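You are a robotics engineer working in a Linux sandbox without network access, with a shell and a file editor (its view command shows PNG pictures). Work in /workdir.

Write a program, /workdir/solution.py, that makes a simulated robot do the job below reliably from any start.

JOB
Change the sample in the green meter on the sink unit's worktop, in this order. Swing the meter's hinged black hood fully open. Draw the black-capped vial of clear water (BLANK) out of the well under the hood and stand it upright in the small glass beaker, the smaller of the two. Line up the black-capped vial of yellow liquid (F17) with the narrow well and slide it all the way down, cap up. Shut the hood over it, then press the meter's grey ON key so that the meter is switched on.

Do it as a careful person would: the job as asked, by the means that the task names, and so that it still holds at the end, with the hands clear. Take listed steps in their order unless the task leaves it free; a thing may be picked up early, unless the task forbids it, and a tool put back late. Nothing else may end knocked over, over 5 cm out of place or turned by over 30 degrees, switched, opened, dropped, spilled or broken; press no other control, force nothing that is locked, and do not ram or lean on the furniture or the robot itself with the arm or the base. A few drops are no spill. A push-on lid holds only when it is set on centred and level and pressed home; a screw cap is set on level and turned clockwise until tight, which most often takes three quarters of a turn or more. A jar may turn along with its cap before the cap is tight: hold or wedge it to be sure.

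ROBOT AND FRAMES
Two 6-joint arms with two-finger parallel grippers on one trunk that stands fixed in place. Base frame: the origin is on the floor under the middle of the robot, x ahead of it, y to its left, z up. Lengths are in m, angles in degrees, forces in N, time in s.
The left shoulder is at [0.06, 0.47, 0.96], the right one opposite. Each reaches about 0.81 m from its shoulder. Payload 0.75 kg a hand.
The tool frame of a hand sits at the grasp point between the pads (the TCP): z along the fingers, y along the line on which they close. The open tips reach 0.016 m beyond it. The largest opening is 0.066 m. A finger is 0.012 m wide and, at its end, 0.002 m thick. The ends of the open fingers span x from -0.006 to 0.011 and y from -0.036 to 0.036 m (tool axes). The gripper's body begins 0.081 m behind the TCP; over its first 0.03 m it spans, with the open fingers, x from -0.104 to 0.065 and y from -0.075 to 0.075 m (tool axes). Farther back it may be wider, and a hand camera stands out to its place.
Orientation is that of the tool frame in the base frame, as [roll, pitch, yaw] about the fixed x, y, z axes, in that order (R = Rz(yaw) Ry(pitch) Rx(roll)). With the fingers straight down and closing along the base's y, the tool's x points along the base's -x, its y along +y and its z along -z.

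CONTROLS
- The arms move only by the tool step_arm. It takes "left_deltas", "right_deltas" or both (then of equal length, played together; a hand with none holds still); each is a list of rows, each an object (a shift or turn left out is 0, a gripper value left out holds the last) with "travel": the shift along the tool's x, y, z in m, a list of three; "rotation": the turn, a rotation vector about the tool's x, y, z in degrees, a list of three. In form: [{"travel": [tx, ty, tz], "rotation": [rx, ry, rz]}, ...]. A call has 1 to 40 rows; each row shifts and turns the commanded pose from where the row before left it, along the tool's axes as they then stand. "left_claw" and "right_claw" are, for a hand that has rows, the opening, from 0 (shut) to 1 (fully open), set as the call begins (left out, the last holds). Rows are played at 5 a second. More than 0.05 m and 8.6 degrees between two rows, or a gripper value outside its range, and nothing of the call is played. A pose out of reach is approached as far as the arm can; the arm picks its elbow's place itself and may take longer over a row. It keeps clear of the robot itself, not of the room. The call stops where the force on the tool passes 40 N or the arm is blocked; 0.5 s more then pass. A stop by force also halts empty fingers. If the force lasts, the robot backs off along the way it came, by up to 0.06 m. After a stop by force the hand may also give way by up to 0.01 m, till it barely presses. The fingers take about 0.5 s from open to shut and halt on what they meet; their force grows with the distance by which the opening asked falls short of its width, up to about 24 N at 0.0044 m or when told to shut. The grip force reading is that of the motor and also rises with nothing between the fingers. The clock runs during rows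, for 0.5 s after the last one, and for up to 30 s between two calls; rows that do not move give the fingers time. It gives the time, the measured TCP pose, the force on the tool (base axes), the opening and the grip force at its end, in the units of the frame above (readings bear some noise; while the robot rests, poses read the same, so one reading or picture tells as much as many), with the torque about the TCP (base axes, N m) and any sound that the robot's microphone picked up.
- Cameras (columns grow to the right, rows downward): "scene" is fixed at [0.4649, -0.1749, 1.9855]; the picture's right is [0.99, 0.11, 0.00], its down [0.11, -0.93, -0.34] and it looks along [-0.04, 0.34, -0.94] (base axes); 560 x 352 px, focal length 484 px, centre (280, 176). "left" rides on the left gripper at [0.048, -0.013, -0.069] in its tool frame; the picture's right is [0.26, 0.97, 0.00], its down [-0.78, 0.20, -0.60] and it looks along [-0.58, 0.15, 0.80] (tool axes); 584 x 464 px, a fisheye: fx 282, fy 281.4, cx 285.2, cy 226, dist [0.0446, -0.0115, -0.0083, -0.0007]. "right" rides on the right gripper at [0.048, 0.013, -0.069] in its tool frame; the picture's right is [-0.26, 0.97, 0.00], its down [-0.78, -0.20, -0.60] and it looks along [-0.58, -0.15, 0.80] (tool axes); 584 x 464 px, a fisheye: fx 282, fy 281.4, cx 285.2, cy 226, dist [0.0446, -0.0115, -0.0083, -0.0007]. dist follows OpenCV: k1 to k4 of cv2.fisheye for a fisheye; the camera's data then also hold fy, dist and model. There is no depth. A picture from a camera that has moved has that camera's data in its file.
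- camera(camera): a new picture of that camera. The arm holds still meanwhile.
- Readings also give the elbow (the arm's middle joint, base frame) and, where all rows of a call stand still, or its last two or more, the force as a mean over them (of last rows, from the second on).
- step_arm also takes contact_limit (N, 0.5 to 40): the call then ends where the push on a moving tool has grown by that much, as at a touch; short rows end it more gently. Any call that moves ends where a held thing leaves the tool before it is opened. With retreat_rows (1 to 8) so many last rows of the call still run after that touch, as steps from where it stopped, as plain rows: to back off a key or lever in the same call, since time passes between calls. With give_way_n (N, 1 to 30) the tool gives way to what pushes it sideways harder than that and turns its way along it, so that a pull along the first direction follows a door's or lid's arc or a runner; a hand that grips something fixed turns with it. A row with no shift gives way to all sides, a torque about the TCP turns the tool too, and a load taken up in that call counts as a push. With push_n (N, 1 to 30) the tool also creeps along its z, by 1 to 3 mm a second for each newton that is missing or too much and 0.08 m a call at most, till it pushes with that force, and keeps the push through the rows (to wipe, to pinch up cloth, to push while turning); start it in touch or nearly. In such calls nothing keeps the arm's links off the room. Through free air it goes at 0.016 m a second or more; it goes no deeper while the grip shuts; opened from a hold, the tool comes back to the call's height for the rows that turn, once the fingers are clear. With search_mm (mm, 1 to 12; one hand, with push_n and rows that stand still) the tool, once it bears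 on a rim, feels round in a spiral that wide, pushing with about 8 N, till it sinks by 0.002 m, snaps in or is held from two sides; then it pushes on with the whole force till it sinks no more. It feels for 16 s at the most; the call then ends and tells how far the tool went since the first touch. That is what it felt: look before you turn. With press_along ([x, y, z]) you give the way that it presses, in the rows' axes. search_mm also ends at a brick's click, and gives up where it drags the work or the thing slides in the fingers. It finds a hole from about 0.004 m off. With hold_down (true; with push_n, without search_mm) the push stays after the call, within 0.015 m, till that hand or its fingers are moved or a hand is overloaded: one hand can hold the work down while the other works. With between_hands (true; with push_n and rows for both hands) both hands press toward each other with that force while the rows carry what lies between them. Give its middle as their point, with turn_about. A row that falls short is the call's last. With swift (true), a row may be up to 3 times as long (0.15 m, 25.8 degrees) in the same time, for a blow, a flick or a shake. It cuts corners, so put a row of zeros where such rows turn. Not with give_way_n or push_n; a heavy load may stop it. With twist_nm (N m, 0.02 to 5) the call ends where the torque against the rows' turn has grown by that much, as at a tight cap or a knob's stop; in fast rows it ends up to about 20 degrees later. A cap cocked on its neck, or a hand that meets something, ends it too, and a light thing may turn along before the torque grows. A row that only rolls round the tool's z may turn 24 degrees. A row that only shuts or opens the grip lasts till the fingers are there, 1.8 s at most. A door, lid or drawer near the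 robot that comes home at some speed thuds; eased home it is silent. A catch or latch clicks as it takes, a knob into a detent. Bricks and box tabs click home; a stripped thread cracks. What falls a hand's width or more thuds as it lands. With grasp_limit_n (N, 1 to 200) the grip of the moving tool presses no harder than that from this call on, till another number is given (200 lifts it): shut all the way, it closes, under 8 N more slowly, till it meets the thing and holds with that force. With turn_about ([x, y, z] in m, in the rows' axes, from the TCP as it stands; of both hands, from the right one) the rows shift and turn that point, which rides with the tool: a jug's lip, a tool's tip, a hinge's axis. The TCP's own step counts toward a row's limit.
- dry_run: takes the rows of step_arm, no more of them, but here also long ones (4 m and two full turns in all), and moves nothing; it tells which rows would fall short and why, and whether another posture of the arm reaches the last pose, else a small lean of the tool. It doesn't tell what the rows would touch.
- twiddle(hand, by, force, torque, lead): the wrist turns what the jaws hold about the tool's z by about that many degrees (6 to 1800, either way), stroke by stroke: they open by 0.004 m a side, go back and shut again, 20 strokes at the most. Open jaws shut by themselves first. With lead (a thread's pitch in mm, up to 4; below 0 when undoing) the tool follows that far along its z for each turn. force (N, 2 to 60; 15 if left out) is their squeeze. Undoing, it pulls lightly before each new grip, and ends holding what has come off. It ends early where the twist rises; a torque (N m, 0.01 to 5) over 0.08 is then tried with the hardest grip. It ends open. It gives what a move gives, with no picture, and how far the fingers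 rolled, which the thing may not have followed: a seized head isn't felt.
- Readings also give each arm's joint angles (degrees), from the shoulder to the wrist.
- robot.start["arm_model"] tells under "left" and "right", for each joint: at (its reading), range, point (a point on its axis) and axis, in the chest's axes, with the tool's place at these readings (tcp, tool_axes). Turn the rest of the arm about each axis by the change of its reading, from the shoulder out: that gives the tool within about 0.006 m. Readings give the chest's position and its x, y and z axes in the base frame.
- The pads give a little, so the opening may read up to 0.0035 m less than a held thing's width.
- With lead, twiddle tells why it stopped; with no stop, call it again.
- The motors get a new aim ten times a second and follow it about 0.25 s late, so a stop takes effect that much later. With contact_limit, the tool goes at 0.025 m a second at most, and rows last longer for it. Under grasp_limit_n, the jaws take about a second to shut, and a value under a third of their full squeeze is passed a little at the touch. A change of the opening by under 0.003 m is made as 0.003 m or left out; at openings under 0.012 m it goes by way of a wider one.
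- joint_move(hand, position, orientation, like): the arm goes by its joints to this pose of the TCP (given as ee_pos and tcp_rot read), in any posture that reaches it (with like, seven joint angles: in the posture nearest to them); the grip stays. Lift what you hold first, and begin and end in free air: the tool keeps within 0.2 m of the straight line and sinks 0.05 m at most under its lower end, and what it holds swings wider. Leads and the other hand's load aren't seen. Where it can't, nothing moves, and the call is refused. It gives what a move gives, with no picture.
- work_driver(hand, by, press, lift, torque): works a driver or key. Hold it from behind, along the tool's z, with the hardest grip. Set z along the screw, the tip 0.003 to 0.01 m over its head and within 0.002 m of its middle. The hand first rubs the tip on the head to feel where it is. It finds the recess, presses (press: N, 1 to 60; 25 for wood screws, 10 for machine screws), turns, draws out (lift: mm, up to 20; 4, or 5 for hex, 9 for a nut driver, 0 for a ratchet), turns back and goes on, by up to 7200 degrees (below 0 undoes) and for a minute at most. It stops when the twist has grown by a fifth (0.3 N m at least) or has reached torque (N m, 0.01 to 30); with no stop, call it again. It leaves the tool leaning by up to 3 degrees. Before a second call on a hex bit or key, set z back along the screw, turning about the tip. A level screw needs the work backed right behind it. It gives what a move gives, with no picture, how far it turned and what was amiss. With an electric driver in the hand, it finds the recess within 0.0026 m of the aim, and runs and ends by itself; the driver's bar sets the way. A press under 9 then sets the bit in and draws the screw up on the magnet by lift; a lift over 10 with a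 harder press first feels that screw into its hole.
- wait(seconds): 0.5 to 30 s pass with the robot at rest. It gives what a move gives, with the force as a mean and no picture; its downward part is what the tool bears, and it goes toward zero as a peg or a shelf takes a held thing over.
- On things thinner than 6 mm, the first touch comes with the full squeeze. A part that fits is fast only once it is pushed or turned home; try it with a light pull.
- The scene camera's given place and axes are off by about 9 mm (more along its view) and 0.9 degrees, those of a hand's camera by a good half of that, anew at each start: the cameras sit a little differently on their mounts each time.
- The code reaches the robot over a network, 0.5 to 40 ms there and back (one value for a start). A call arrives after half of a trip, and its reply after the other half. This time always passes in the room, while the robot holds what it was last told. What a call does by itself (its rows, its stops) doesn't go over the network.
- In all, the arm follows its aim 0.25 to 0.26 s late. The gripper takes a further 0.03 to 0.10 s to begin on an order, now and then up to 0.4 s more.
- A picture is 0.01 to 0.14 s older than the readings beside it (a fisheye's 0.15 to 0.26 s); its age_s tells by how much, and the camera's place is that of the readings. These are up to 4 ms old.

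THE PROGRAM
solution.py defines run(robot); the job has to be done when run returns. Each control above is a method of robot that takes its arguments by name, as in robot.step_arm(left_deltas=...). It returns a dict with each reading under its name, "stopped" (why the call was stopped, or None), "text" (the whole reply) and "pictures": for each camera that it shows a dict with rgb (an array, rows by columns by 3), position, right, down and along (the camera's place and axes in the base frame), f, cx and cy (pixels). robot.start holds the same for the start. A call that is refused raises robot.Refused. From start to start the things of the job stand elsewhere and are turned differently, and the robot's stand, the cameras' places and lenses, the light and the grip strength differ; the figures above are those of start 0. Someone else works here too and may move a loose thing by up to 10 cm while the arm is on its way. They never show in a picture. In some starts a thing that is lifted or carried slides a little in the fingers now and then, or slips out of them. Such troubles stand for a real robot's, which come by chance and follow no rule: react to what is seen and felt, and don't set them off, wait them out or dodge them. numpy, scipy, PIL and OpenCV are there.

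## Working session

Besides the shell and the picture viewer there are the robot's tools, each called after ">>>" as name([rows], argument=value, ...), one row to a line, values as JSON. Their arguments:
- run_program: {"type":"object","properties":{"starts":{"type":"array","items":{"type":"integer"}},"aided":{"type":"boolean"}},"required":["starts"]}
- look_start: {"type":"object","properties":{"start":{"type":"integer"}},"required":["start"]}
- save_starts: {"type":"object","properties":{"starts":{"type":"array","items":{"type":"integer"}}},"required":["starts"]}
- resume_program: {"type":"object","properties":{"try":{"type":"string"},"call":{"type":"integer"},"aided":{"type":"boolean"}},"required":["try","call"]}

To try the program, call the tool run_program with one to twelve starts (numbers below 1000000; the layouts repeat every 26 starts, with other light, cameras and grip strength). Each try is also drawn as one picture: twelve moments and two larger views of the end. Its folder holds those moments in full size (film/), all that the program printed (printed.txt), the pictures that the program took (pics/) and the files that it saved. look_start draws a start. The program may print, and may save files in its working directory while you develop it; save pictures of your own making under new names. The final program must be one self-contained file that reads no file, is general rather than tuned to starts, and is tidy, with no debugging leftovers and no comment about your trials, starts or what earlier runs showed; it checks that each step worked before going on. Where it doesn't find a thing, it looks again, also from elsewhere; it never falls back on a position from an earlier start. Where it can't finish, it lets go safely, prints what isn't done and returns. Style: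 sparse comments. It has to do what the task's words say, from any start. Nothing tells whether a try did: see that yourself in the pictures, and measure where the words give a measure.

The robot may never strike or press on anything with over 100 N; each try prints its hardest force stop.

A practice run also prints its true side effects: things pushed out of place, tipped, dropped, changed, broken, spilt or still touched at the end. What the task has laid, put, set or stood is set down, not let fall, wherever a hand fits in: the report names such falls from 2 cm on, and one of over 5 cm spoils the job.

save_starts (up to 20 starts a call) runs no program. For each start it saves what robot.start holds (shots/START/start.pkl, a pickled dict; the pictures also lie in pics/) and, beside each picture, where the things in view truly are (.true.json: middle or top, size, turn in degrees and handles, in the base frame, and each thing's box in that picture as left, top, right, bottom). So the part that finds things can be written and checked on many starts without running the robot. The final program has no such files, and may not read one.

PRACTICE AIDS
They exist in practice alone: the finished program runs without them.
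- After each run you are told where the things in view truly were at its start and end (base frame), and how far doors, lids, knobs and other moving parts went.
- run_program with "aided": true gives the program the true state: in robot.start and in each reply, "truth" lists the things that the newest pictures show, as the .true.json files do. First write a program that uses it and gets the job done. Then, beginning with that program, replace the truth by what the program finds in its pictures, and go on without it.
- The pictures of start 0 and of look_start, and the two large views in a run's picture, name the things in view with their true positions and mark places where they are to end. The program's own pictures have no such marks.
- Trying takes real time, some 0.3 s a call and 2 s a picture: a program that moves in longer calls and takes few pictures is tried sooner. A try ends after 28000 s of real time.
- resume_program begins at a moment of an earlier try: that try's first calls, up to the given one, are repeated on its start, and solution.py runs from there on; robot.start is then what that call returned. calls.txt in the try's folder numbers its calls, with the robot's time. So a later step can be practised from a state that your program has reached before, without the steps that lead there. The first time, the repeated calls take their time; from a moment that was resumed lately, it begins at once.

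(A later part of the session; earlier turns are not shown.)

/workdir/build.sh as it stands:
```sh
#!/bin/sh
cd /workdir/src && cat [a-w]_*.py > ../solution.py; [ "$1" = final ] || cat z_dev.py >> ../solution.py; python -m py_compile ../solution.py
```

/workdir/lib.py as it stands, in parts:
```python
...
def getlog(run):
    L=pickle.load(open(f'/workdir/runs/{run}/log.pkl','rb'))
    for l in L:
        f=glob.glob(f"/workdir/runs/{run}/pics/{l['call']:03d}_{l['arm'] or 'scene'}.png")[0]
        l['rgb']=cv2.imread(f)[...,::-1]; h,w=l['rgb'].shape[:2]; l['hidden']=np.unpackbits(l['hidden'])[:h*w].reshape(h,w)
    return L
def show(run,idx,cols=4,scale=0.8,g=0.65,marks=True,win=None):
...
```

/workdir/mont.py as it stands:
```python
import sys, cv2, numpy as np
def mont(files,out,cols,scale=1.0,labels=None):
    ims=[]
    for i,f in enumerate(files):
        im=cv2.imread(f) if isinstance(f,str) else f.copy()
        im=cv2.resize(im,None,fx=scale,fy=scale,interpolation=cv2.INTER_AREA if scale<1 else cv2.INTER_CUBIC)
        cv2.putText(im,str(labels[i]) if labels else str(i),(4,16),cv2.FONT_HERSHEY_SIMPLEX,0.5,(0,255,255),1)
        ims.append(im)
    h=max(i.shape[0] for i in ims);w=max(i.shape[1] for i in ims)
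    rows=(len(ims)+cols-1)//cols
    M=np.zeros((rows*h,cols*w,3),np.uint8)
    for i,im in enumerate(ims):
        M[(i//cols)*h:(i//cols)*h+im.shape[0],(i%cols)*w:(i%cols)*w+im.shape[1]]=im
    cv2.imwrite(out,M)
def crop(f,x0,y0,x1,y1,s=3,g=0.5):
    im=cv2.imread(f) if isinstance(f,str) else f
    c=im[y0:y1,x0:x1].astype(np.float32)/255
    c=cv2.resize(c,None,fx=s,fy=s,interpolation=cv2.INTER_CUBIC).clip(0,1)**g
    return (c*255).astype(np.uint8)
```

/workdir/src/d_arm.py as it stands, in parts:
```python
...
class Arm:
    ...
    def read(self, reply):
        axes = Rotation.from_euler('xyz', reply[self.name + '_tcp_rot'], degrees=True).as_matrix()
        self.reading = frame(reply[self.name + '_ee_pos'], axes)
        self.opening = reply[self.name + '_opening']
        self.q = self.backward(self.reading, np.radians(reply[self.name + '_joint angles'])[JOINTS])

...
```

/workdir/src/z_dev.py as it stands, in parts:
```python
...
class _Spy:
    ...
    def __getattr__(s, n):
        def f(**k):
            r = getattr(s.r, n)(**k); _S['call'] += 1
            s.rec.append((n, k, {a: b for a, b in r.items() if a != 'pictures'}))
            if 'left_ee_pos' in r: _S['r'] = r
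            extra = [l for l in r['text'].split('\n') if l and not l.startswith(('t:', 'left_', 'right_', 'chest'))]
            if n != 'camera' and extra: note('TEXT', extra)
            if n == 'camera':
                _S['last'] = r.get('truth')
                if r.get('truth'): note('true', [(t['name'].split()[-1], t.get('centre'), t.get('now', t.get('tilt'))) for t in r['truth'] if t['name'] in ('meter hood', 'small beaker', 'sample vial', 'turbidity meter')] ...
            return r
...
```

View /workdir/runs/013_start4/film.png

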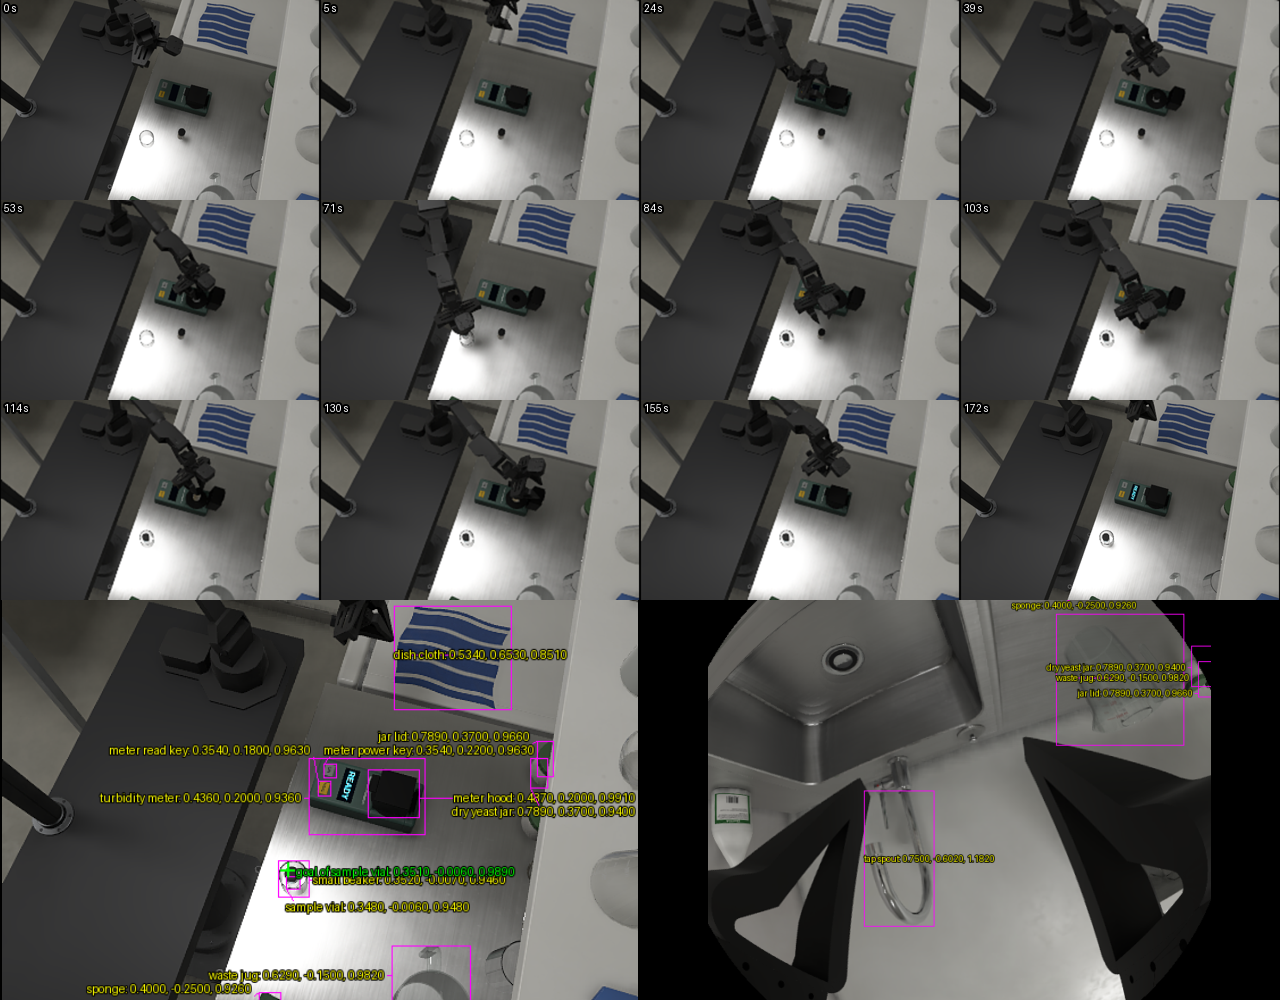

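```bash
cd /workdir && cut -c1-230 runs/013_start4/notes.txt | grep -v "^ *true\|^ *fit" | head -220
```

```text
> survey ()  #0
  pic 0 None
    track True meter [446.74 195.32 910.99   0.19] hood 0.0
  find_meter -> True
  see_vial -> True [479.6  44.6 910.8]
  see_beaker -> True [361.8 -12.5 981.6]
> swing_hood (1.745)  #1
  hood_plan -> (left, (0, 50, 50))
  > use (left)  #1
    > park (right)  #1
    > calibrate (left)  #2
      > park (left)  #2
        TEXT ["left joints allow a turn about the tool's z of: [190.0, -150.0]"]
      mv l 2 [ 393.4  420.2 1143. ] miss [-0.7   0.4  -1.2   0.07  0.3   0.07] F [-0.6, 1.7, -8.3] op 0.066 
      pic 1 left
      > view_meter (left, -0.03, 0.17)  #5
          TEXT ["left joints allow a turn about the tool's z of: [170.0, -170.0]"]
        mv l 8 [ 385.1  219.6 1133. ] miss [ 0.94  1.06 -2.69  0.32  0.26 -0.15] F [-13.1, 10.1, -13.6] op 0.066 
        pic 2 left
        track True meter [431.46 207.21 908.67   0.4 ] hood 0.0 dq [ 0.79  0.89 -0.93 -4.78  4.15 -1.61] rest [ 0.15 -0.14  0.38  0.11  0.03 -0.  ]
      > view_meter (left, 0.02, 0.12)  #7
          TEXT ["left joints allow a turn about the tool's z of: [170.0, -170.0]"]
        mv l 3 [ 418.2  229.6 1080.7] miss [-0.77  0.33  1.5  -0.14 -0.18 -0.04] F [1.1, -3.1, 7.7] op 0.066 
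        pic 3 left
        track True meter [431.8  203.65 908.67   0.5 ] hood 0.0 dq [ 1.27  1.43 -1.51 -4.99  4.21 -1.13] rest [ 0.23 -0.1  -0.07  0.07  0.04 -0.06]
  > view_meter (left, 0.02, 0.13) {'hood': True} #9
      TEXT ["left joints allow a turn about the tool's z of: [170.0, -170.0]"]
    mv l 2 [ 418.7  226.3 1090.7] miss [-0.08 -0.98  0.72  0.05  0.12 -0.05] F [-13.7, 7.7, -11.2] op 0.066 
    pic 4 left
    track True meter [431.67 204.6  907.89   0.57] hood 0.2 dq [ 1.17  1.28 -1.13 -4.96  3.95 -1.18] rest [ 0.45 -0.25 -0.01  0.05  0.02 -0.07]
    TEXT ["left joints allow a turn about the tool's z of: [170.0, -170.0]"]
  grip (0.05,) 0.0501 0.0
    TEXT ["left joints allow a turn about the tool's z of: [260.0, -90.0]"]
  mv l 7 [ 400.7  204.3 1034.8] miss [ 0.61  0.04 -1.51 -0.51  0.01  0.08] F [2.2, -0.9, 6.8] op 0.0501 
  pic 5 left
  track True meter [424.07 209.71 909.31   0.45] hood 0.2 dq [ 1.07 -0.53  0.95 -4.77  3.71 -1.39] rest [ 0.6   0.04 -1.05  0.1  -0.16 -0.08]
    TEXT ["left joints allow a turn about the tool's z of: [260.0, -90.0]"]
  mv l 4 [ 416.1  209.6 1020.2] miss [-0.58  0.88  0.83 -0.26  0.08  0.11] F [-10.3, 9.2, -2.0] op 0.0501 
  pic 6 left
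  track True meter [424.12 209.32 909.26   0.42] hood 0.2 dq [ 1.09 -0.46  0.88 -4.75  3.72 -1.4 ] rest [ 0.69  0.06 -1.06  0.1  -0.13 -0.07]
    TEXT ["left joints allow a turn about the tool's z of: [260.0, -90.0]"]
  mv l 3 [ 425.9  209.3 1013.2] miss [-1.05 -1.25 -1.17 -0.08  0.2  -0.02] F [-10.4, 10.3, -2.0] op 0.0501 
    TEXT ["left joints allow a turn about the tool's z of: [260.0, -90.0]"]
  mv l 1 [ 425.9  209.3 1013.2] miss [ 0.3  -0.16  0.29  0.08  0.02  0.14] F [2.6, -3.9, -6.3] op 0.0501 
    TEXT ["left joints allow a turn about the tool's z of: [260.0, -90.0]"]
  grip (0, 6, 3) 0.036 7.3
    TEXT ["left joints allow a turn about the tool's z of: [230.0, -110.0]"]
  mv l 29 [ 563.9  210.4 1057.8] miss [ 0.24 -0.59  6.19 -0.43 -0.31 -0.19] F [-9.6, 6.6, -0.3] op 0.0357 
    TEXT ["left joints allow a turn about the tool's z of: [230.0, -110.0]"]
  grip (0.05,) 0.0498 0.1
    TEXT ["left joints allow a turn about the tool's z of: [230.0, -110.0]"]
  mv l 3 [ 541.3  209.5 1085.6] miss [ 0.36 -0.66  1.12 -0.22 -0.03  0.09] F [16.6, -11.3, 2.8] op 0.0498 
  > view_meter (left, 0.02, 0.13) {'hood': True} #22
      TEXT ["left joints allow a turn about the tool's z of: [170.0, -170.0]"]
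    mv l 7 [ 411.   231.9 1091.3] miss [ 0.53  1.92 -1.37  0.08 -0.07 -0.2 ] F [-1.5, -0.7, -10.2] op 0.0498 
    pic 7 left
    track True meter [423.31 209.49 908.73   0.55] hood 98.6 dq [ 1.16 -0.43  0.91 -4.77  3.76 -1.33] rest [ 0.31 -0.05 -0.03  0.13  0.03 -0.03]
  hood_plan -> (left, (0, 50, 50))
  > use (left)  #24
> bring (BLANK, beaker)  #24
  plan -> (0.2799, left, 30) None
  > use (left)  #24
  > locate (left, beaker)  #24
      TEXT ["left joints allow a turn about the tool's z of: [170.0, -170.0]"]
    mv l 9 [ 340.6   21.4 1091.6] miss [-1.54  0.45  2.08 -0.02 -0.2  -0.  ] F [-11.6, 18.7, -10.4] op 0.0498 
    pic 8 left
    track False meter [423.31 209.49 908.73   0.55] hood 98.6 dq [ 1.16 -0.43  0.91 -4.77  3.76 -1.33] rest [ 0.16 -0.02 -0.02  0.07  0.02 -0.02]
    see_beaker -> True [339.8   4.  984.7]
  > pick (left, BLANK, 30)  #26
      TEXT ["left joints allow a turn about the tool's z of: [170.0, -170.0]"]
    grip (0.042,) 0.0417 0.2
      TEXT ["left joints allow a turn about the tool's z of: [170.0, -170.0]"]
    mv l 9 [ 458.3  221.1 1041. ] miss [-0.19 -0.16  1.17 -0.   -0.05 -0.09] F [15.1, -10.8, 4.1] op 0.0417 
    pic 9 left
    track True meter [422.63 209.13 908.44   0.59] hood 98.6 dq [ 1.19 -0.39  0.91 -4.8   3.79 -1.33] rest [ 0.71  0.29 -0.12  0.19  0.11 -0.09]
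      TEXT ["left joints allow a turn about the tool's z of: [170.0, -170.0]"]
    mv l 4 [ 472.   211.8 1015.7] miss [-0.69  0.01 -1.12  0.18  0.29  0.03] F [-2.0, 0.6, 4.8] op 0.0417 
    pic 10 left
    track True meter [422.16 209.29 908.47   0.52] hood 98.6 dq [ 1.17 -0.5   1.03 -4.79  3.76 -1.39] rest [ 0.8   0.76  0.17  0.17  0.09 -0.12]
      TEXT ["left joints allow a turn about the tool's z of: [170.0, -170.0]"]
    mv l 4 [474.1 210.3 995.8] miss [ 0.64  0.24  0.95 -0.17 -0.17  0.32] F [2.8, -0.7, 6.7] op 0.0417 
    pic 11 left
      TEXT ["left joints allow a turn about the tool's z of: [170.0, -170.0]"]
    grip (0, 20) 0.0252 18.6
    pic 12 left
      TEXT ["left joints allow a turn about the tool's z of: [170.0, -170.0]"]
    mv l 8 [ 474.9  209.9 1064.9] miss [ 0.83 -0.06 -2.08 -0.03  0.13  0.26] F [-0.6, 0.0, -10.2] op 0.0252 
    pic 13 left
  > put (left, BLANK, beaker, 30)  #37
      TEXT ["left joints allow a turn about the tool's z of: [190.0, -150.0]"]
    mv l 14 [ 339.6    4.2 1067.6] miss [-1.96 -1.79 -0.07  0.02 -0.    0.18] F [-9.4, 19.3, -10.0] op 0.0252 
    pic 14 left
    see_beaker -> True [337.9   4.4 984.7]
      TEXT ["left joints allow a turn about the tool's z of: [190.0, -150.0]"]
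    mv l 2 [ 337.7    4.6 1063.8] miss [ 2.47 -1.02 -1.1   0.1   0.1   0.21] F [10.4, -19.9, 6.5] op 0.0252 
      TEXT ["left joints allow a turn about the tool's z of: [190.0, -150.0]"]
    mv l 1 [ 337.7    4.6 1063.8] miss [ 0.51 -0.29 -1.79  0.17  0.17  0.1 ] F [12.6, -21.2, 6.4] op 0.0252 
      TEXT ["left joints allow a turn about the tool's z of: [190.0, -150.0]"]
    mv l 1 [ 337.7    4.6 1063.8] miss [-0.02  0.06 -1.78 -0.02 -0.04 -0.15] F [11.4, -19.0, 6.3] op 0.0252 
      TEXT ["left joints allow a turn about the tool's z of: [190.0, -150.0]"]
    mv l 1 [ 337.7    4.6 1063.8] miss [-0.88  0.26 -2.19 -0.2   0.27 -0.17] F [-9.0, 15.1, -8.7] op 0.0252 
      TEXT ["left joints allow a turn about the tool's z of: [190.0, -150.0]"]
    mv l 1 [ 337.7    4.6 1063.8] miss [-0.72  0.5  -0.34 -0.08  0.28 -0.07] F [-8.1, 16.0, -8.9] op 0.0252 
    pic 15 left
    see_beaker -> True [338.9   4.6 984.9]
      TEXT ["left joints allow a turn about the tool's z of: [190.0, -150.0]"]
    mv l 2 [ 338.7    4.9 1062. ] miss [ 1.73  0.72  0.96 -0.15  0.08  0.16] F [1.1, -1.5, 4.7] op 0.0252 
      TEXT ["left joints allow a turn about the tool's z of: [190.0, -150.0]"]
    mv l 1 [ 338.7    4.9 1062. ] miss [ 1.39  0.64  0.94 -0.03 -0.04  0.17] F [6.7, -9.6, 4.9] op 0.0252 
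      TEXT ["left joints allow a turn about the tool's z of: [190.0, -150.0]"]
    mv l 1 [ 338.7    4.9 1062. ] miss [-0.25  0.59  0.77  0.17  0.06 -0.06] F [0.5, 0.3, -2.6] op 0.0252 
      TEXT ["left joints allow a turn about the tool's z of: [190.0, -150.0]"]
    mv l 4 [ 338.7    4.9 1052. ] miss [-0.02 -1.07  2.34 -0.14 -0.16 -0.49] F [6.4, -11.8, 7.0] op 0.0252 
    pic 16 left
      TEXT ["left joints allow a turn about the tool's z of: [190.0, -150.0]"]
    mv l 8 [ 338.7    4.9 1002.5] miss [ 0.15  0.12  2.85 -0.32 -0.3   0.07] F [2.1, -3.9, 6.6] op 0.0252 
      TEXT ["left joints allow a turn about the tool's z of: [190.0, -150.0]"]
    mv l 4 [338.7   4.9 993.5] miss [-1.07 -0.84  3.16 -0.27 -0.26  0.18] F [1.9, -3.0, 6.2] op 0.0252 
    pic 17 left
      TEXT ["left joints allow a turn about the tool's z of: [190.0, -150.0]"]
    grip (0.034,) 0.0342 0.0
      TEXT ["left joints allow a turn about the tool's z of: [190.0, -150.0]"]
    mv l 6 [ 337.3    4.3 1035.6] miss [-1.03 -0.73  2.67 -0.11 -0.1  -0.34] F [-1.5, 2.0, -8.7] op 0.0342 
    pic 18 left
> bring (F17, well)  #56
  plan -> (0.4786, left, 35) [479.6  44.6 910.8]
  > use (left)  #56
  > locate (left, F17)  #56
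      TEXT ["left joints allow a turn about the tool's z of: [170.0, -170.0]"]
    mv l 6 [ 451.5   73.1 1093.8] miss [-0.75  0.67  0.32  0.13  0.05 -0.01] F [-15.0, 14.3, -11.7] op 0.0342 
    pic 19 left
    track True meter [423.26 208.47 908.41   0.54] hood 98.6 dq [ 1.17 -0.17  0.74 -4.75  3.79 -1.35] rest [ 0.33 -0.02 -1.68  0.    0.12 -0.02]
    see_vial -> True [458.7  58.2 906.6]
  > pick (left, F17, 35)  #58
      TEXT ["left joints allow a turn about the tool's z of: [170.0, -170.0]"]
    grip (0.042,) 0.0423 0.0
      TEXT ["left joints allow a turn about the tool's z of: [170.0, -170.0]"]
    mv l 4 [ 443.5   74.  1026.8] miss [-0.54  0.75 -2.3   0.04 -0.16 -0.22] F [16.2, -15.0, 4.4] op 0.0423 
    pic 20 left
    see_vial -> True [459.3  57.1 907. ]
      TEXT ["left joints allow a turn about the tool's z of: [170.0, -170.0]"]
    mv l 4 [ 455.9   60.6 1002.2] miss [ 0.69 -0.4   2.94 -0.28 -0.06  0.11] F [-13.3, 14.4, -3.9] op 0.0423 
    pic 21 left
    see_vial -> True [458.8  56.9 907.5]
      TEXT ["left joints allow a turn about the tool's z of: [170.0, -170.0]"]
    mv l 4 [457.5  58.3 982.6] miss [ 0.74 -2.23  0.36 -0.02 -0.17 -0.1 ] F [2.8, -2.8, 6.8] op 0.0423 
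      TEXT ["left joints allow a turn about the tool's z of: [170.0, -170.0]"]
    mv l 1 [457.5  58.3 982.6] miss [-1.26 -1.22 -0.95 -0.07  0.14 -0.1 ] F [15.1, -16.1, 2.4] op 0.0423 
      TEXT ["left joints allow a turn about the tool's z of: [170.0, -170.0]"]
    mv l 1 [457.5  58.3 982.6] miss [ 0.77 -0.44  2.18 -0.08 -0.26  0.11] F [5.0, -6.3, -3.3] op 0.0423 
      TEXT ["left joints allow a turn about the tool's z of: [170.0, -170.0]"]
    mv l 1 [457.5  58.3 982.6] miss [-1.48  0.84 -3.49  0.04  0.18 -0.08] F [4.9, -5.7, 6.2] op 0.0423 
      TEXT ["left joints allow a turn about the tool's z of: [170.0, -170.0]"]
    mv l 1 [457.5  58.3 982.6] miss [-0.49  0.47  0.17  0.24  0.14 -0.08] F [-10.9, 11.3, -3.3] op 0.0423 
    pic 22 left
      TEXT ["left joints allow a turn about the tool's z of: [170.0, -170.0]"]
    grip (0, 20) 0.0252 19.0
    pic 23 left
      TEXT ["left joints allow a turn about the tool's z of: [170.0, -170.0]"]
    mv l 10 [ 457.8   58.  1068.1] miss [-0.11  0.94 -0.06  0.05 -0.05  0.12] F [-1.3, 2.9, -9.7] op 0.0252 
    pic 24 left
  > put (left, F17, well, 35)  #73
      TEXT ["left joints allow a turn about the tool's z of: [170.0, -170.0]"]
    mv l 9 [ 474.1  209.8 1069.5] miss [ 1.91  2.56  2.06 -0.04 -0.2   0.25] F [16.4, -9.3, 4.9] op 0.0252 
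    pic 25 left
    track True meter [424.25 208.14 908.58   0.51] hood 98.6 dq [ 1.09 -0.07  0.57 -4.72  3.78 -1.42] rest [ 0.22  0.89  0.03 -0.08 -0.2   0.13]
      TEXT ["left joints allow a turn about the tool's z of: [170.0, -170.0]"]
    mv l 5 [ 475.1  209.5 1041.7] miss [-2.04 -1.85 -0.86 -0.1  -0.08 -0.51] F [2.9, -0.8, 7.4] op 0.0252 
      TEXT ["left joints allow a turn about the tool's z of: [170.0, -170.0]"]
    mv l 1 [ 475.1  209.5 1041.7] miss [-1.79 -1.07 -1.02  0.2   0.31 -0.27] F [-13.7, 7.2, -7.9] op 0.0252 
      TEXT ["left joints allow a turn about the tool's z of: [170.0, -170.0]"]
    mv l 1 [ 475.1  209.5 1041.7] miss [-0.77  0.17 -0.52  0.31  0.09  0.28] F [-1.5, 0.4, -3.0] op 0.0252 
    pic 26 left
    track True meter [424.23 208.3  908.82   0.5 ] hood 98.6 dq [ 1.12 -0.08  0.54 -4.77  3.8  -1.43] rest [ 0.23 -0.08 -0.16  0.01 -0.21  0.01]
      TEXT ["left joints allow a turn about the tool's z of: [170.0, -170.0]"]
    mv l 2 [ 475.1  209.6 1040. ] miss [-1.12 -1.27  1.07  0.18  0.05  0.11] F [15.1, -9.7, 4.0] op 0.0252 
      TEXT ["left joints allow a turn about the tool's z of: [170.0, -170.0]"]
    mv l 1 [ 475.1  209.6 1040. ] miss [ 0.2   0.22 -0.83 -0.22  0.09 -0.03] F [2.9, -2.0, 1.8] op 0.0252 
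      TEXT ["left joints allow a turn about the tool's z of: [170.0, -170.0]"]
    mv l 4 [ 475.1  209.6 1030. ] miss [ 0.71  0.01 -0.11  0.11 -0.08 -0.15] F [4.1, -0.8, 7.0] op 0.0252 
    pic 27 left
      TEXT ["left joints allow a turn about the tool's z of: [170.0, -170.0]"]
    mv l 5 [ 475.1  209.6 1005. ] miss [ 0.95  0.16 -1.39 -0.11  0.    0.25] F [3.5, -1.5, 6.5] op 0.0252 
      TEXT ["left joints allow a turn about the tool's z of: [170.0, -170.0]"]
    mv l 3 [475.1 209.6 996. ] miss [ 0.44 -0.06 -0.03 -0.07 -0.02  0.2 ] F [4.5, -1.9, 6.8] op 0.0252 
    pic 28 left
      TEXT ["left joints allow a turn about the tool's z of: [170.0, -170.0]"]
    grip (0.034,) 0.0342 0.0
      TEXT ["left joints allow a turn about the tool's z of: [170.0, -170.0]"]
    mv l 6 [ 474.6  209.2 1034.5] miss [ 0.88  0.84  1.71 -0.06 -0.28  0.12] F [5.6, -3.7, -3.3] op 0.0342 
    pic 29 left
> swing_hood (0)  #89
  hood_plan -> (left, (0, 50, 50))
  > use (left)  #89
  > view_meter (left, 0.02, 0.13) {'hood': True} #89
      TEXT ["left joints allow a turn about the tool's z of: [170.0, -170.0]"]
    mv l 4 [ 411.2  231.  1090.8] miss [-1.27  0.71 -3.59 -0.04  0.13 -0.06] F [-13.5, 9.3, -11.1] op 0.0342 
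    pic 30 left
    track True meter [424.08 208.17 908.51   0.49] hood 98.0 dq [ 1.15 -0.07  0.55 -4.79  3.82 -1.39] rest [-0.04  0.08  0.58  0.16 -0.05  0.01]
    TEXT ["left joints allow a turn about the tool's z of: [170.0, -170.0]"]
  grip (0.05,) 0.0504 0.0
    TEXT ["left joints allow a turn about the tool's z of: [230.0, -110.0]"]
  mv l 7 [ 535.5  209.1 1092.4] miss [ 2.57 -0.81 -0.49 -0.3   0.12 -0.05] F [-13.8, 12.3, -7.0] op 0.0504 
  pic 31 left
  track True meter [425.07 207.89 908.12   0.52] hood 98.0 dq [ 1.11  0.05  0.51 -4.76  3.74 -1.42] rest [-1.38  0.65 -0.25  0.1   0.01 -0.11]
    TEXT ["left joints allow a turn about the tool's z of: [230.0, -110.0]"]
  mv l 4 [ 552.9  209.1 1069.3] miss [-0.05  1.47 -1.6   0.01  0.2   0.19] F [-1.2, -1.7, 4.7] op 0.0504 
  pic 32 left
  track True meter [424.26 207.68 908.25   0.55] hood 98.0 dq [ 1.18 -0.07  0.63 -4.76  3.71 -1.33] rest [-1.15  0.69  0.01 -0.08  0.02 -0.19]
    TEXT ["left joints allow a turn about the tool's z of: [230.0, -110.0]"]
  mv l 3 [ 559.1  209.  1059.7] miss [-0.56 -0.6   2.3  -0.21  0.12  0.01] F [-12.5, 6.6, -3.2] op 0.0504 
    TEXT ["left joints allow a turn about the tool's z of: [230.0, -110.0]"]
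  mv l 1 [ 559.1  209.  1059.7] miss [ 0.38 -0.25 -0.34  0.    0.02  0.12] F [2.9, -2.1, 6.4] op 0.0504 
    TEXT ["left joints allow a turn about the tool's z of: [230.0, -110.0]"]
  grip (0, 6, 3) 0.036 7.3
    TEXT ["left joints allow a turn about the tool's z of: [260.0, -80.0]"]
  mv l 29 [ 425.1  207.7 1009.7] miss [ 0.48  0.21  0.73 -0.01 -0.04  0.05] F [-1.7, -1.2, 9.6] op 0.036 
    TEXT ["left joints allow a turn about the tool's z of: [260.0, -80.0]"]
  grip (0.05,) 0.0498 0.0
    TEXT ["left joints allow a turn about the tool's z of: [260.0, -90.0]"]
```

```bash
cd /workdir && sed -i "s/('t:', 'left_', 'right_', 'chest')/('t:', 'left', 'right', 'chest')/" src/z_dev.py && cut -c1-200 runs/013_start4/notes.txt | grep -v "^ *true\|^ *fit\|TEXT" | tail -32; ls runs/013_start4/pics | head -50; python -c "
from lib import *
show('013_start4',[9,10,11,12,13,14,15,16,17,18,19,20],4,0.75)"
```

```text
  mv l 1 [ 559.1  209.  1059.7] miss [ 0.38 -0.25 -0.34  0.    0.02  0.12] F [2.9, -2.1, 6.4] op 0.0504 
  grip (0, 6, 3) 0.036 7.3
  mv l 29 [ 425.1  207.7 1009.7] miss [ 0.48  0.21  0.73 -0.01 -0.04  0.05] F [-1.7, -1.2, 9.6] op 0.036 
  grip (0.05,) 0.0498 0.0
  mv l 3 [ 402.3  206.9 1032.7] miss [-0.04 -0.2   2.04 -0.17 -0.01 -0.03] F [2.3, 0.2, -8.3] op 0.0498 
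  > view_meter (left, 0.02, 0.13) {'hood': True} #102
    mv l 7 [ 411.2  230.4 1090.2] miss [ 0.12  1.37 -2.69  0.52 -0.01  0.21] F [-14.6, 7.9, -11.1] op 0.0498 
    pic 33 left
    track True meter [424.29 208.16 908.17   0.38] hood 1.1 dq [ 1.17 -0.05  0.61 -4.77  3.72 -1.33] rest [-0.49  0.21  0.42  0.03 -0.07 -0.07]
  hood_plan -> (left, (0, 50, 50))
  > use (left)  #104
> switch_on ()  #104
  > use (left)  #104
  grip (0, 8) 0.0 3.8
  > view_meter (left, -0.04, 0.12)  #105
    mv l 4 [ 353.2  233.  1080.2] miss [-0.1  -1.46  0.12 -0.11 -0.14  0.1 ] F [11.6, -9.1, 7.3] op 0.0 
    pic 34 left
    track True meter [424.53 208.43 908.37   0.31] hood 1.1 dq [ 1.16 -0.1   0.65 -4.77  3.7  -1.35] rest [-0.7   0.03 -0.   -0.02 -0.13 -0.06]
  mv l 4 [ 342.3  227.2 1019.8] miss [-0.   -1.65  0.36  0.2   0.3  -0.14] F [2.3, -0.4, 7.6] op 0.0 
  pic 35 left
  track True meter [424.15 208.33 908.34   0.25] hood 1.1 dq [ 1.17 -0.13  0.68 -4.78  3.71 -1.34] rest [-0.31  0.28  0.32  0.09 -0.18  0.05]
  mv l 5 [341.9 227.2 987.8] miss [ 1.01  0.51 -0.7   0.08  0.22 -0.25] F [0.6, -1.1, 7.1] op 0.0 
  mv l 1 [341.9 227.2 987.8] miss [-0.36  0.62  1.63 -0.09 -0.18 -0.23] F [12.5, -8.2, 2.4] op 0.0 
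  mv l 5 [341.9 227.2 974.8] miss [ 0.28  0.74  4.17 -0.11 -0.31 -0.07] F [-0.2, -0.2, 18.2] op 0.0 
  mv l 3 [ 341.9  227.2 1009.8] miss [ 0.97 -0.04  0.49  0.    0.09  0.38] F [-0.5, 1.1, -9.1] op 0.0 
  > view_meter (left, -0.04, 0.12)  #113
    mv l 4 [ 353.   233.3 1080.3] miss [ 0.02  1.26  0.8   0.05 -0.12 -0.07] F [0.8, -1.3, -8.0] op 0.0 
    pic 36 left
    track True meter [424.36 208.52 908.49   0.31] hood 1.1 dq [ 1.16 -0.16  0.7  -4.76  3.7  -1.34] rest [-0.71 -0.05 -0.17 -0.05 -0.13 -0.09]
> park (left)  #115
  mv l 7 [ 390.2  423.  1150. ] miss [-1.19  1.95  3.55 -0.21 -0.45  0.23] F [10.4, -4.0, 10.2] op 0.0 
cpu 7.921067702
000_left.json
000_left.png
000_right.json
000_right.png
000_scene.json
000_scene.png
001_scene.json
001_scene.png
006_left.json
006_left.png
008_left.json
008_left.png
011_left.json
011_left.png
013_left.json
013_left.png
017_left.json
017_left.png
019_left.json
019_left.png
030_left.json
030_left.png
032_left.json
032_left.png
036_left.json
036_left.png
038_left.json
038_left.png
040_left.json
040_left.png
043_left.json
043_left.png
045_left.json
045_left.png
048_left.json
048_left.png
055_left.json
055_left.png
061_left.json
061_left.png
065_left.json
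065_left.png
068_left.json
068_left.png
071_left.json
071_left.png
074_left.json
074_left.png
077_left.json
077_left.pngTraceback (most recent call last):
  File "<string>", line 3, in <module>
    show('013_start4',[9,10,11,12,13,14,15,16,17,18,19,20],4,0.75)
    ~~~~^^^^^^^^^^^^^^^^^^^^^^^^^^^^^^^^^^^^^^^^^^^^^^^^^^^^^^^^^^
  File "/workdir/lib.py", line 25, in show
    L=getlog(run); ims=[]; idx=[i for i in idx if i<len(L)]
  File "/workdir/lib.py", line 21, in getlog
    f=glob.glob(f"/workdir/runs/{run}/pics/{l['call']:03d}_{l['arm'] or 'scene'}.png")[0]
      ~~~~~~~~~~~~~~~~~~~~~~~~~~~~~~~~~~~~~~~~~~~~~~~~~~~~~~~~~~~~~~~~~~~~~~~~~~~~~~~~^^^
IndexError: list index out of range
```

View /workdir/v/a.png

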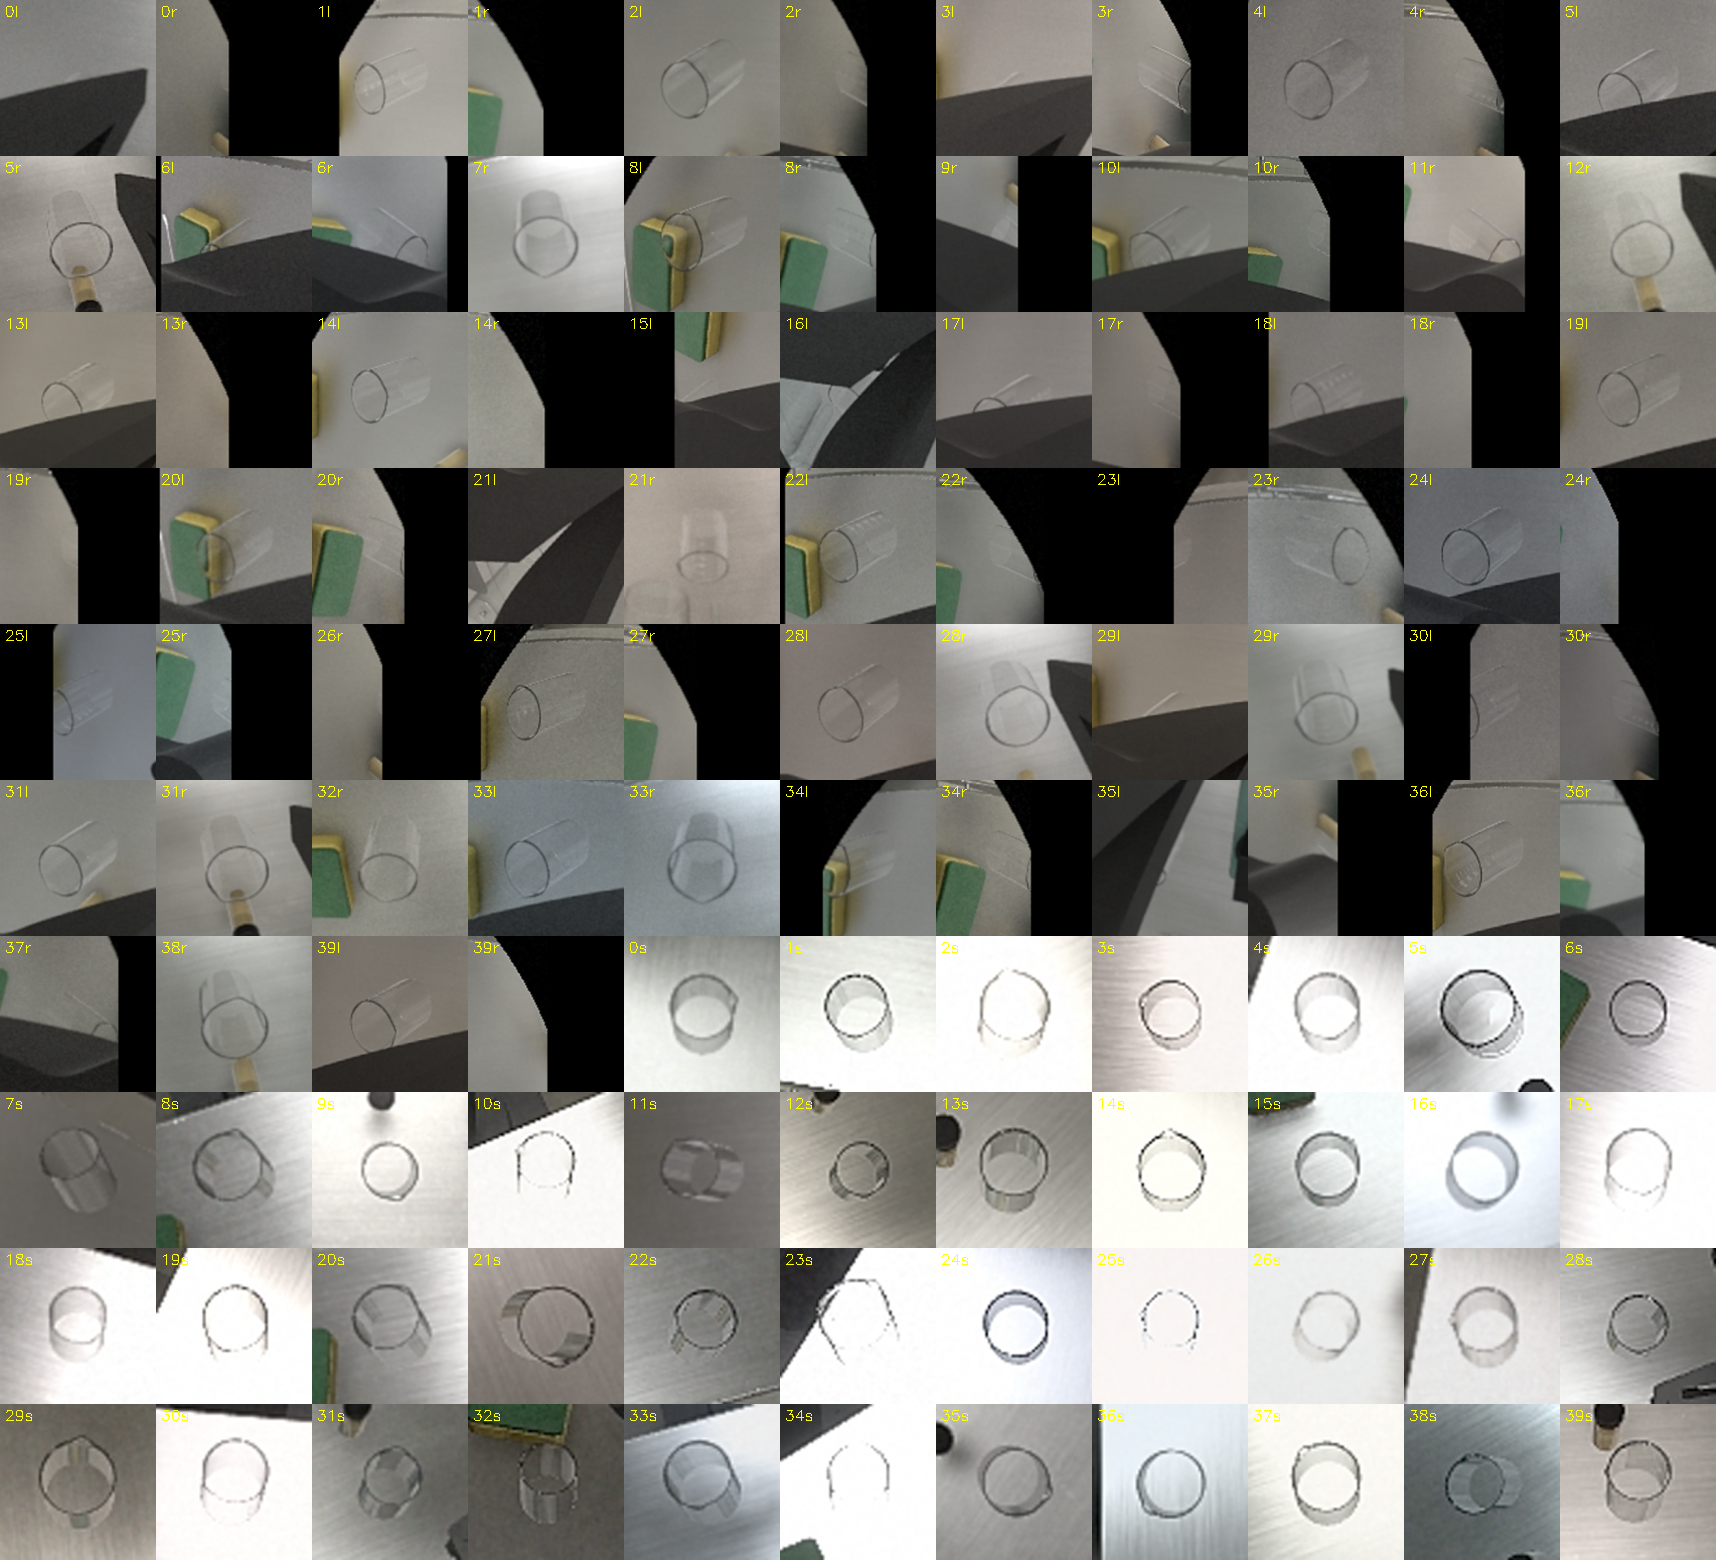

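```bash
cd /workdir && python - <<'E'
import re
s=open('lib.py').read()
s=s.replace("""    for l in L:
        f=glob.glob(f"/workdir/runs/{run}/pics/{l['call']:03d}_{l['arm'] or 'scene'}.png")[0]
""","""    F=[f for f in sorted(glob.glob(f"/workdir/runs/{run}/pics/*.png")) if '/000_' not in f]
    F=F[len(F)-len(L):]
    for l,f in zip(L,F):
        assert (l['arm'] or 'scene') in f
""")
open('lib.py','w').write(s)
E
head -20 runs/013_start4/calls.txt; python -c "
from lib import *
show('013_start4',[9,10,11,12,13,14,15,16,17,18,19,20],4,0.75)"
```

```text
1 0.1 s camera
2 3.3 s joint_move
3 5.2 s joint_move
4 6.7 s step_arm
5 6.7 s camera
6 9.8 s step_arm
7 9.8 s camera
8 12.0 s step_arm
9 12.0 s camera
10 13.7 s step_arm
11 13.7 s camera
12 15.4 s step_arm
13 18.4 s step_arm
14 18.4 s camera
15 20.5 s step_arm
16 20.5 s camera
17 22.4 s step_arm
18 23.7 s step_arm
19 25.9 s step_arm
20 32.8 s step_arm
```

View /workdir/v/a.png

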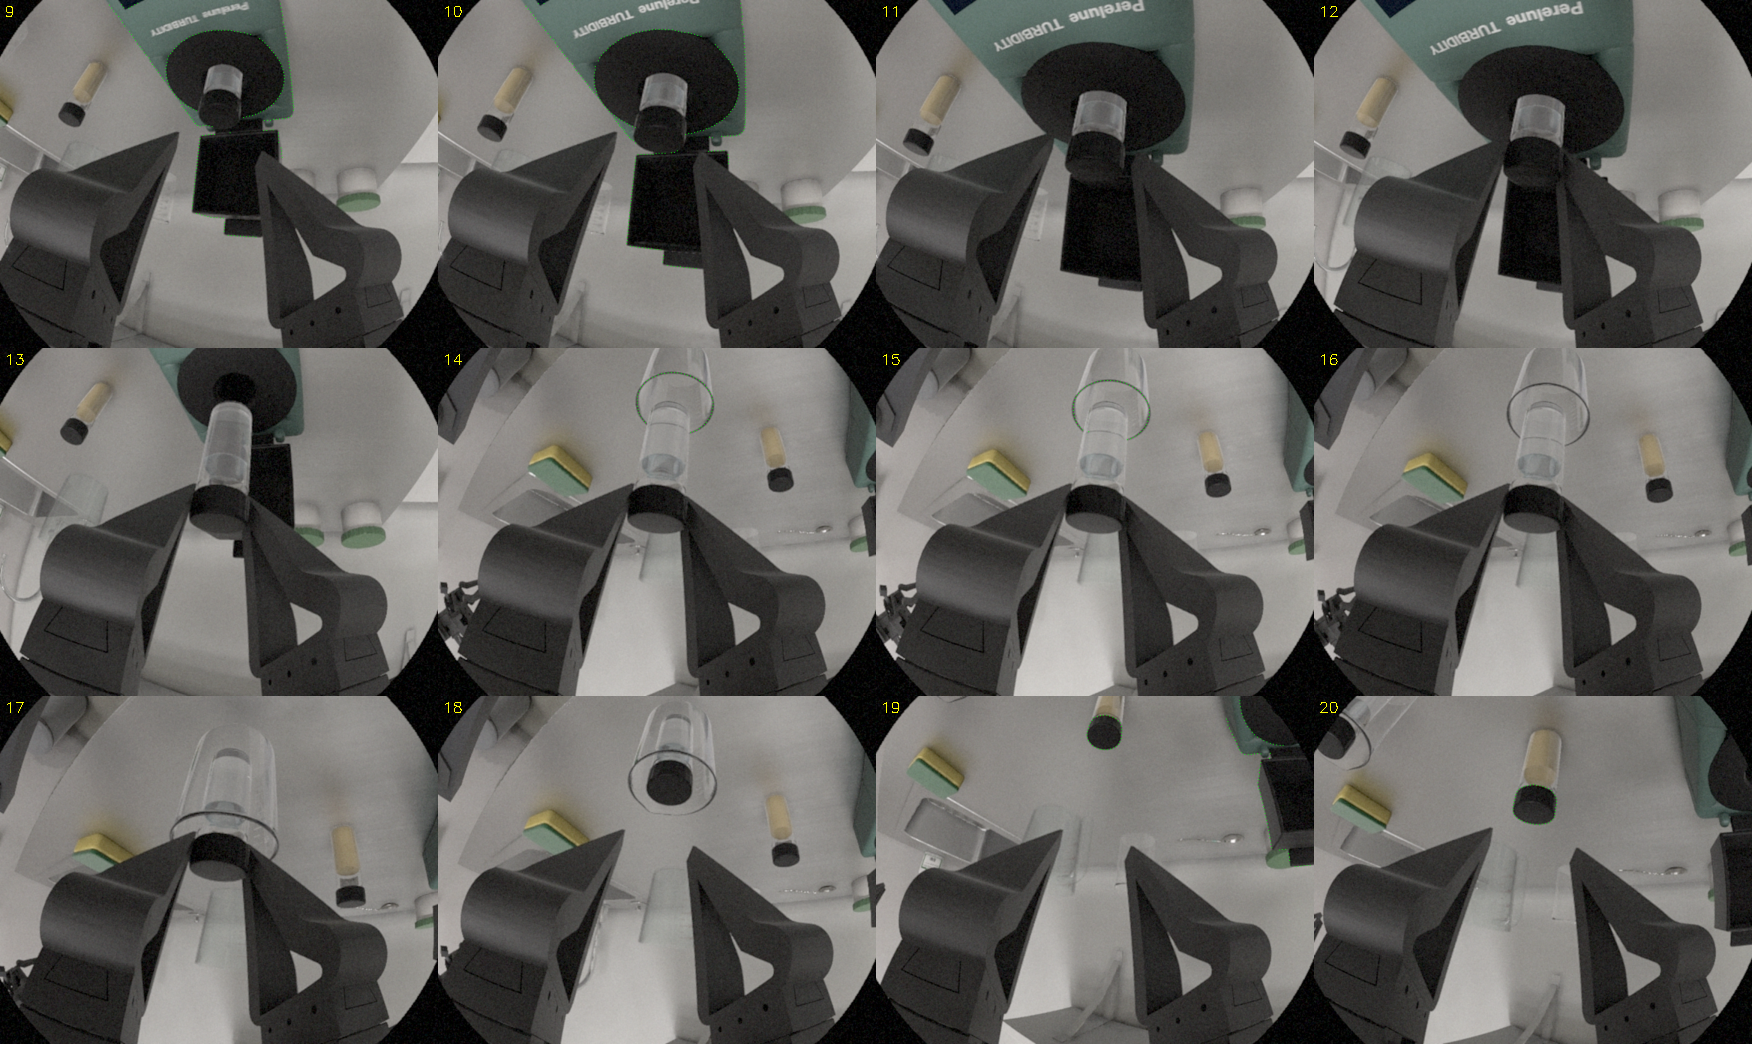

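```bash
cd /workdir && python -c "
from lib import *
show('013_start4',[22,23,24,25,26,27,28,29,30,32,35,36],4,0.75)"
```

```text
(no output)
```

View /workdir/v/a.png

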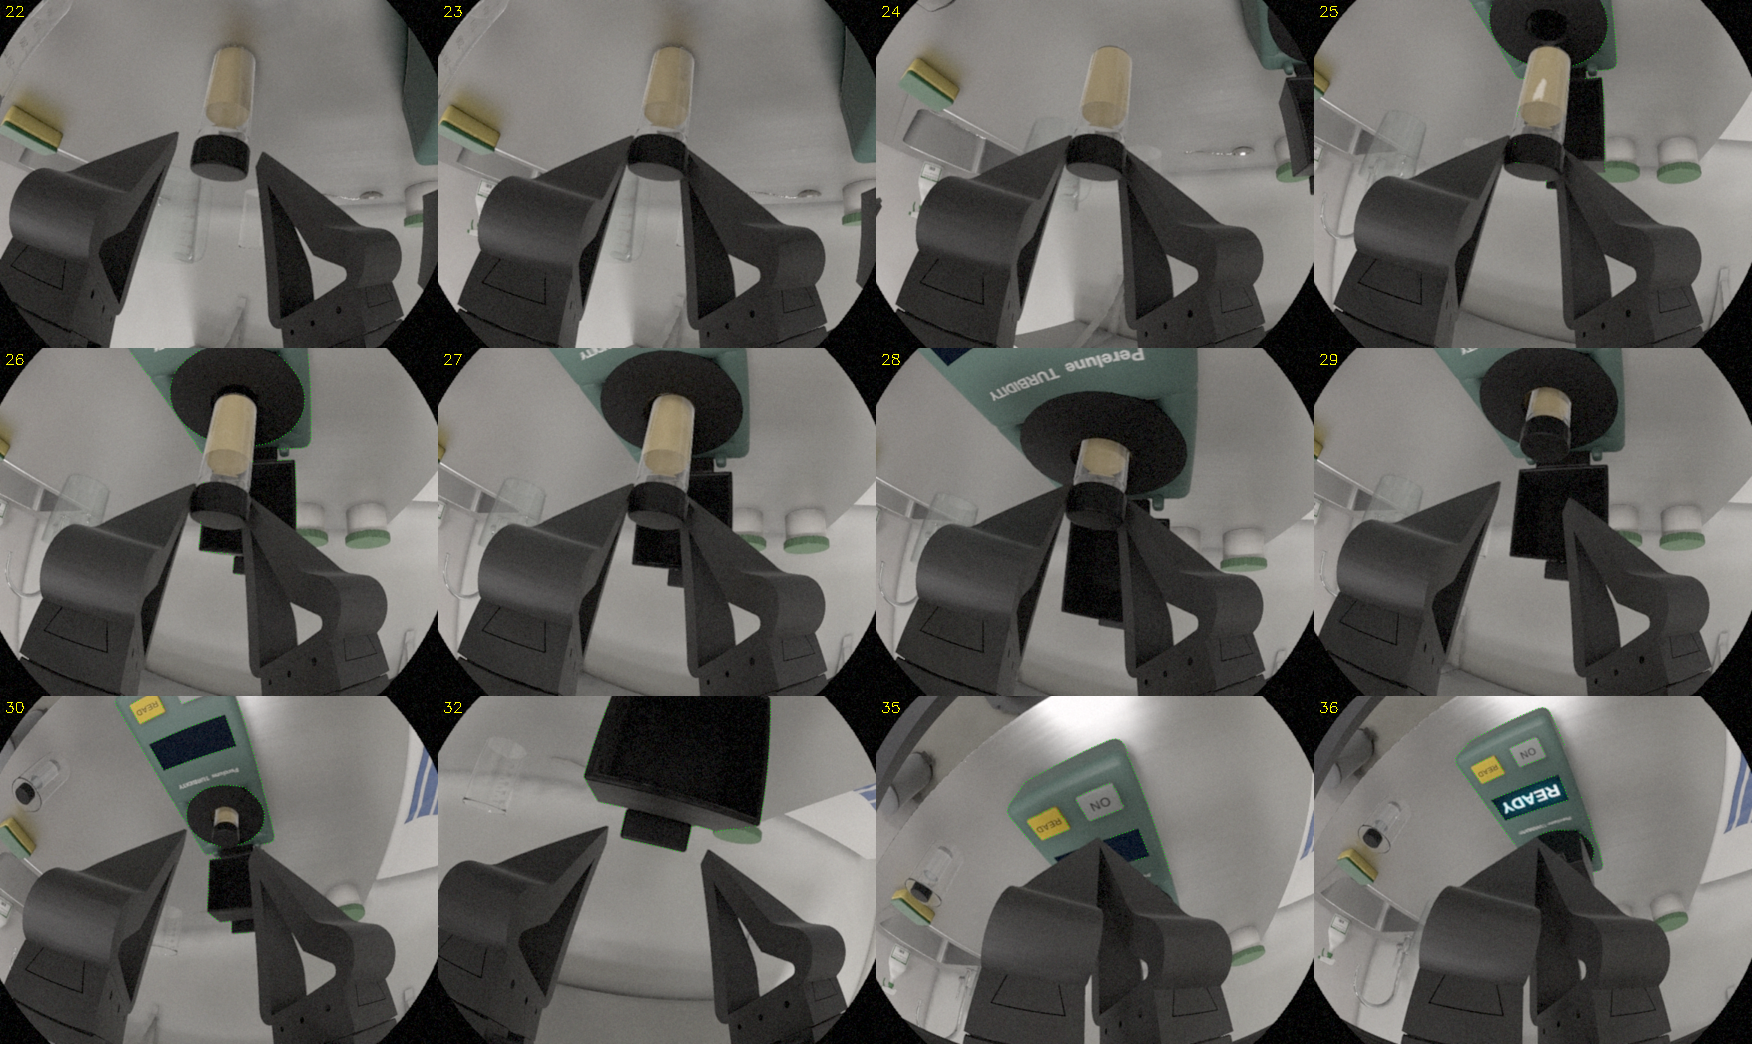

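```bash
cd /workdir && ./build.sh
```

```text
(no output)
```

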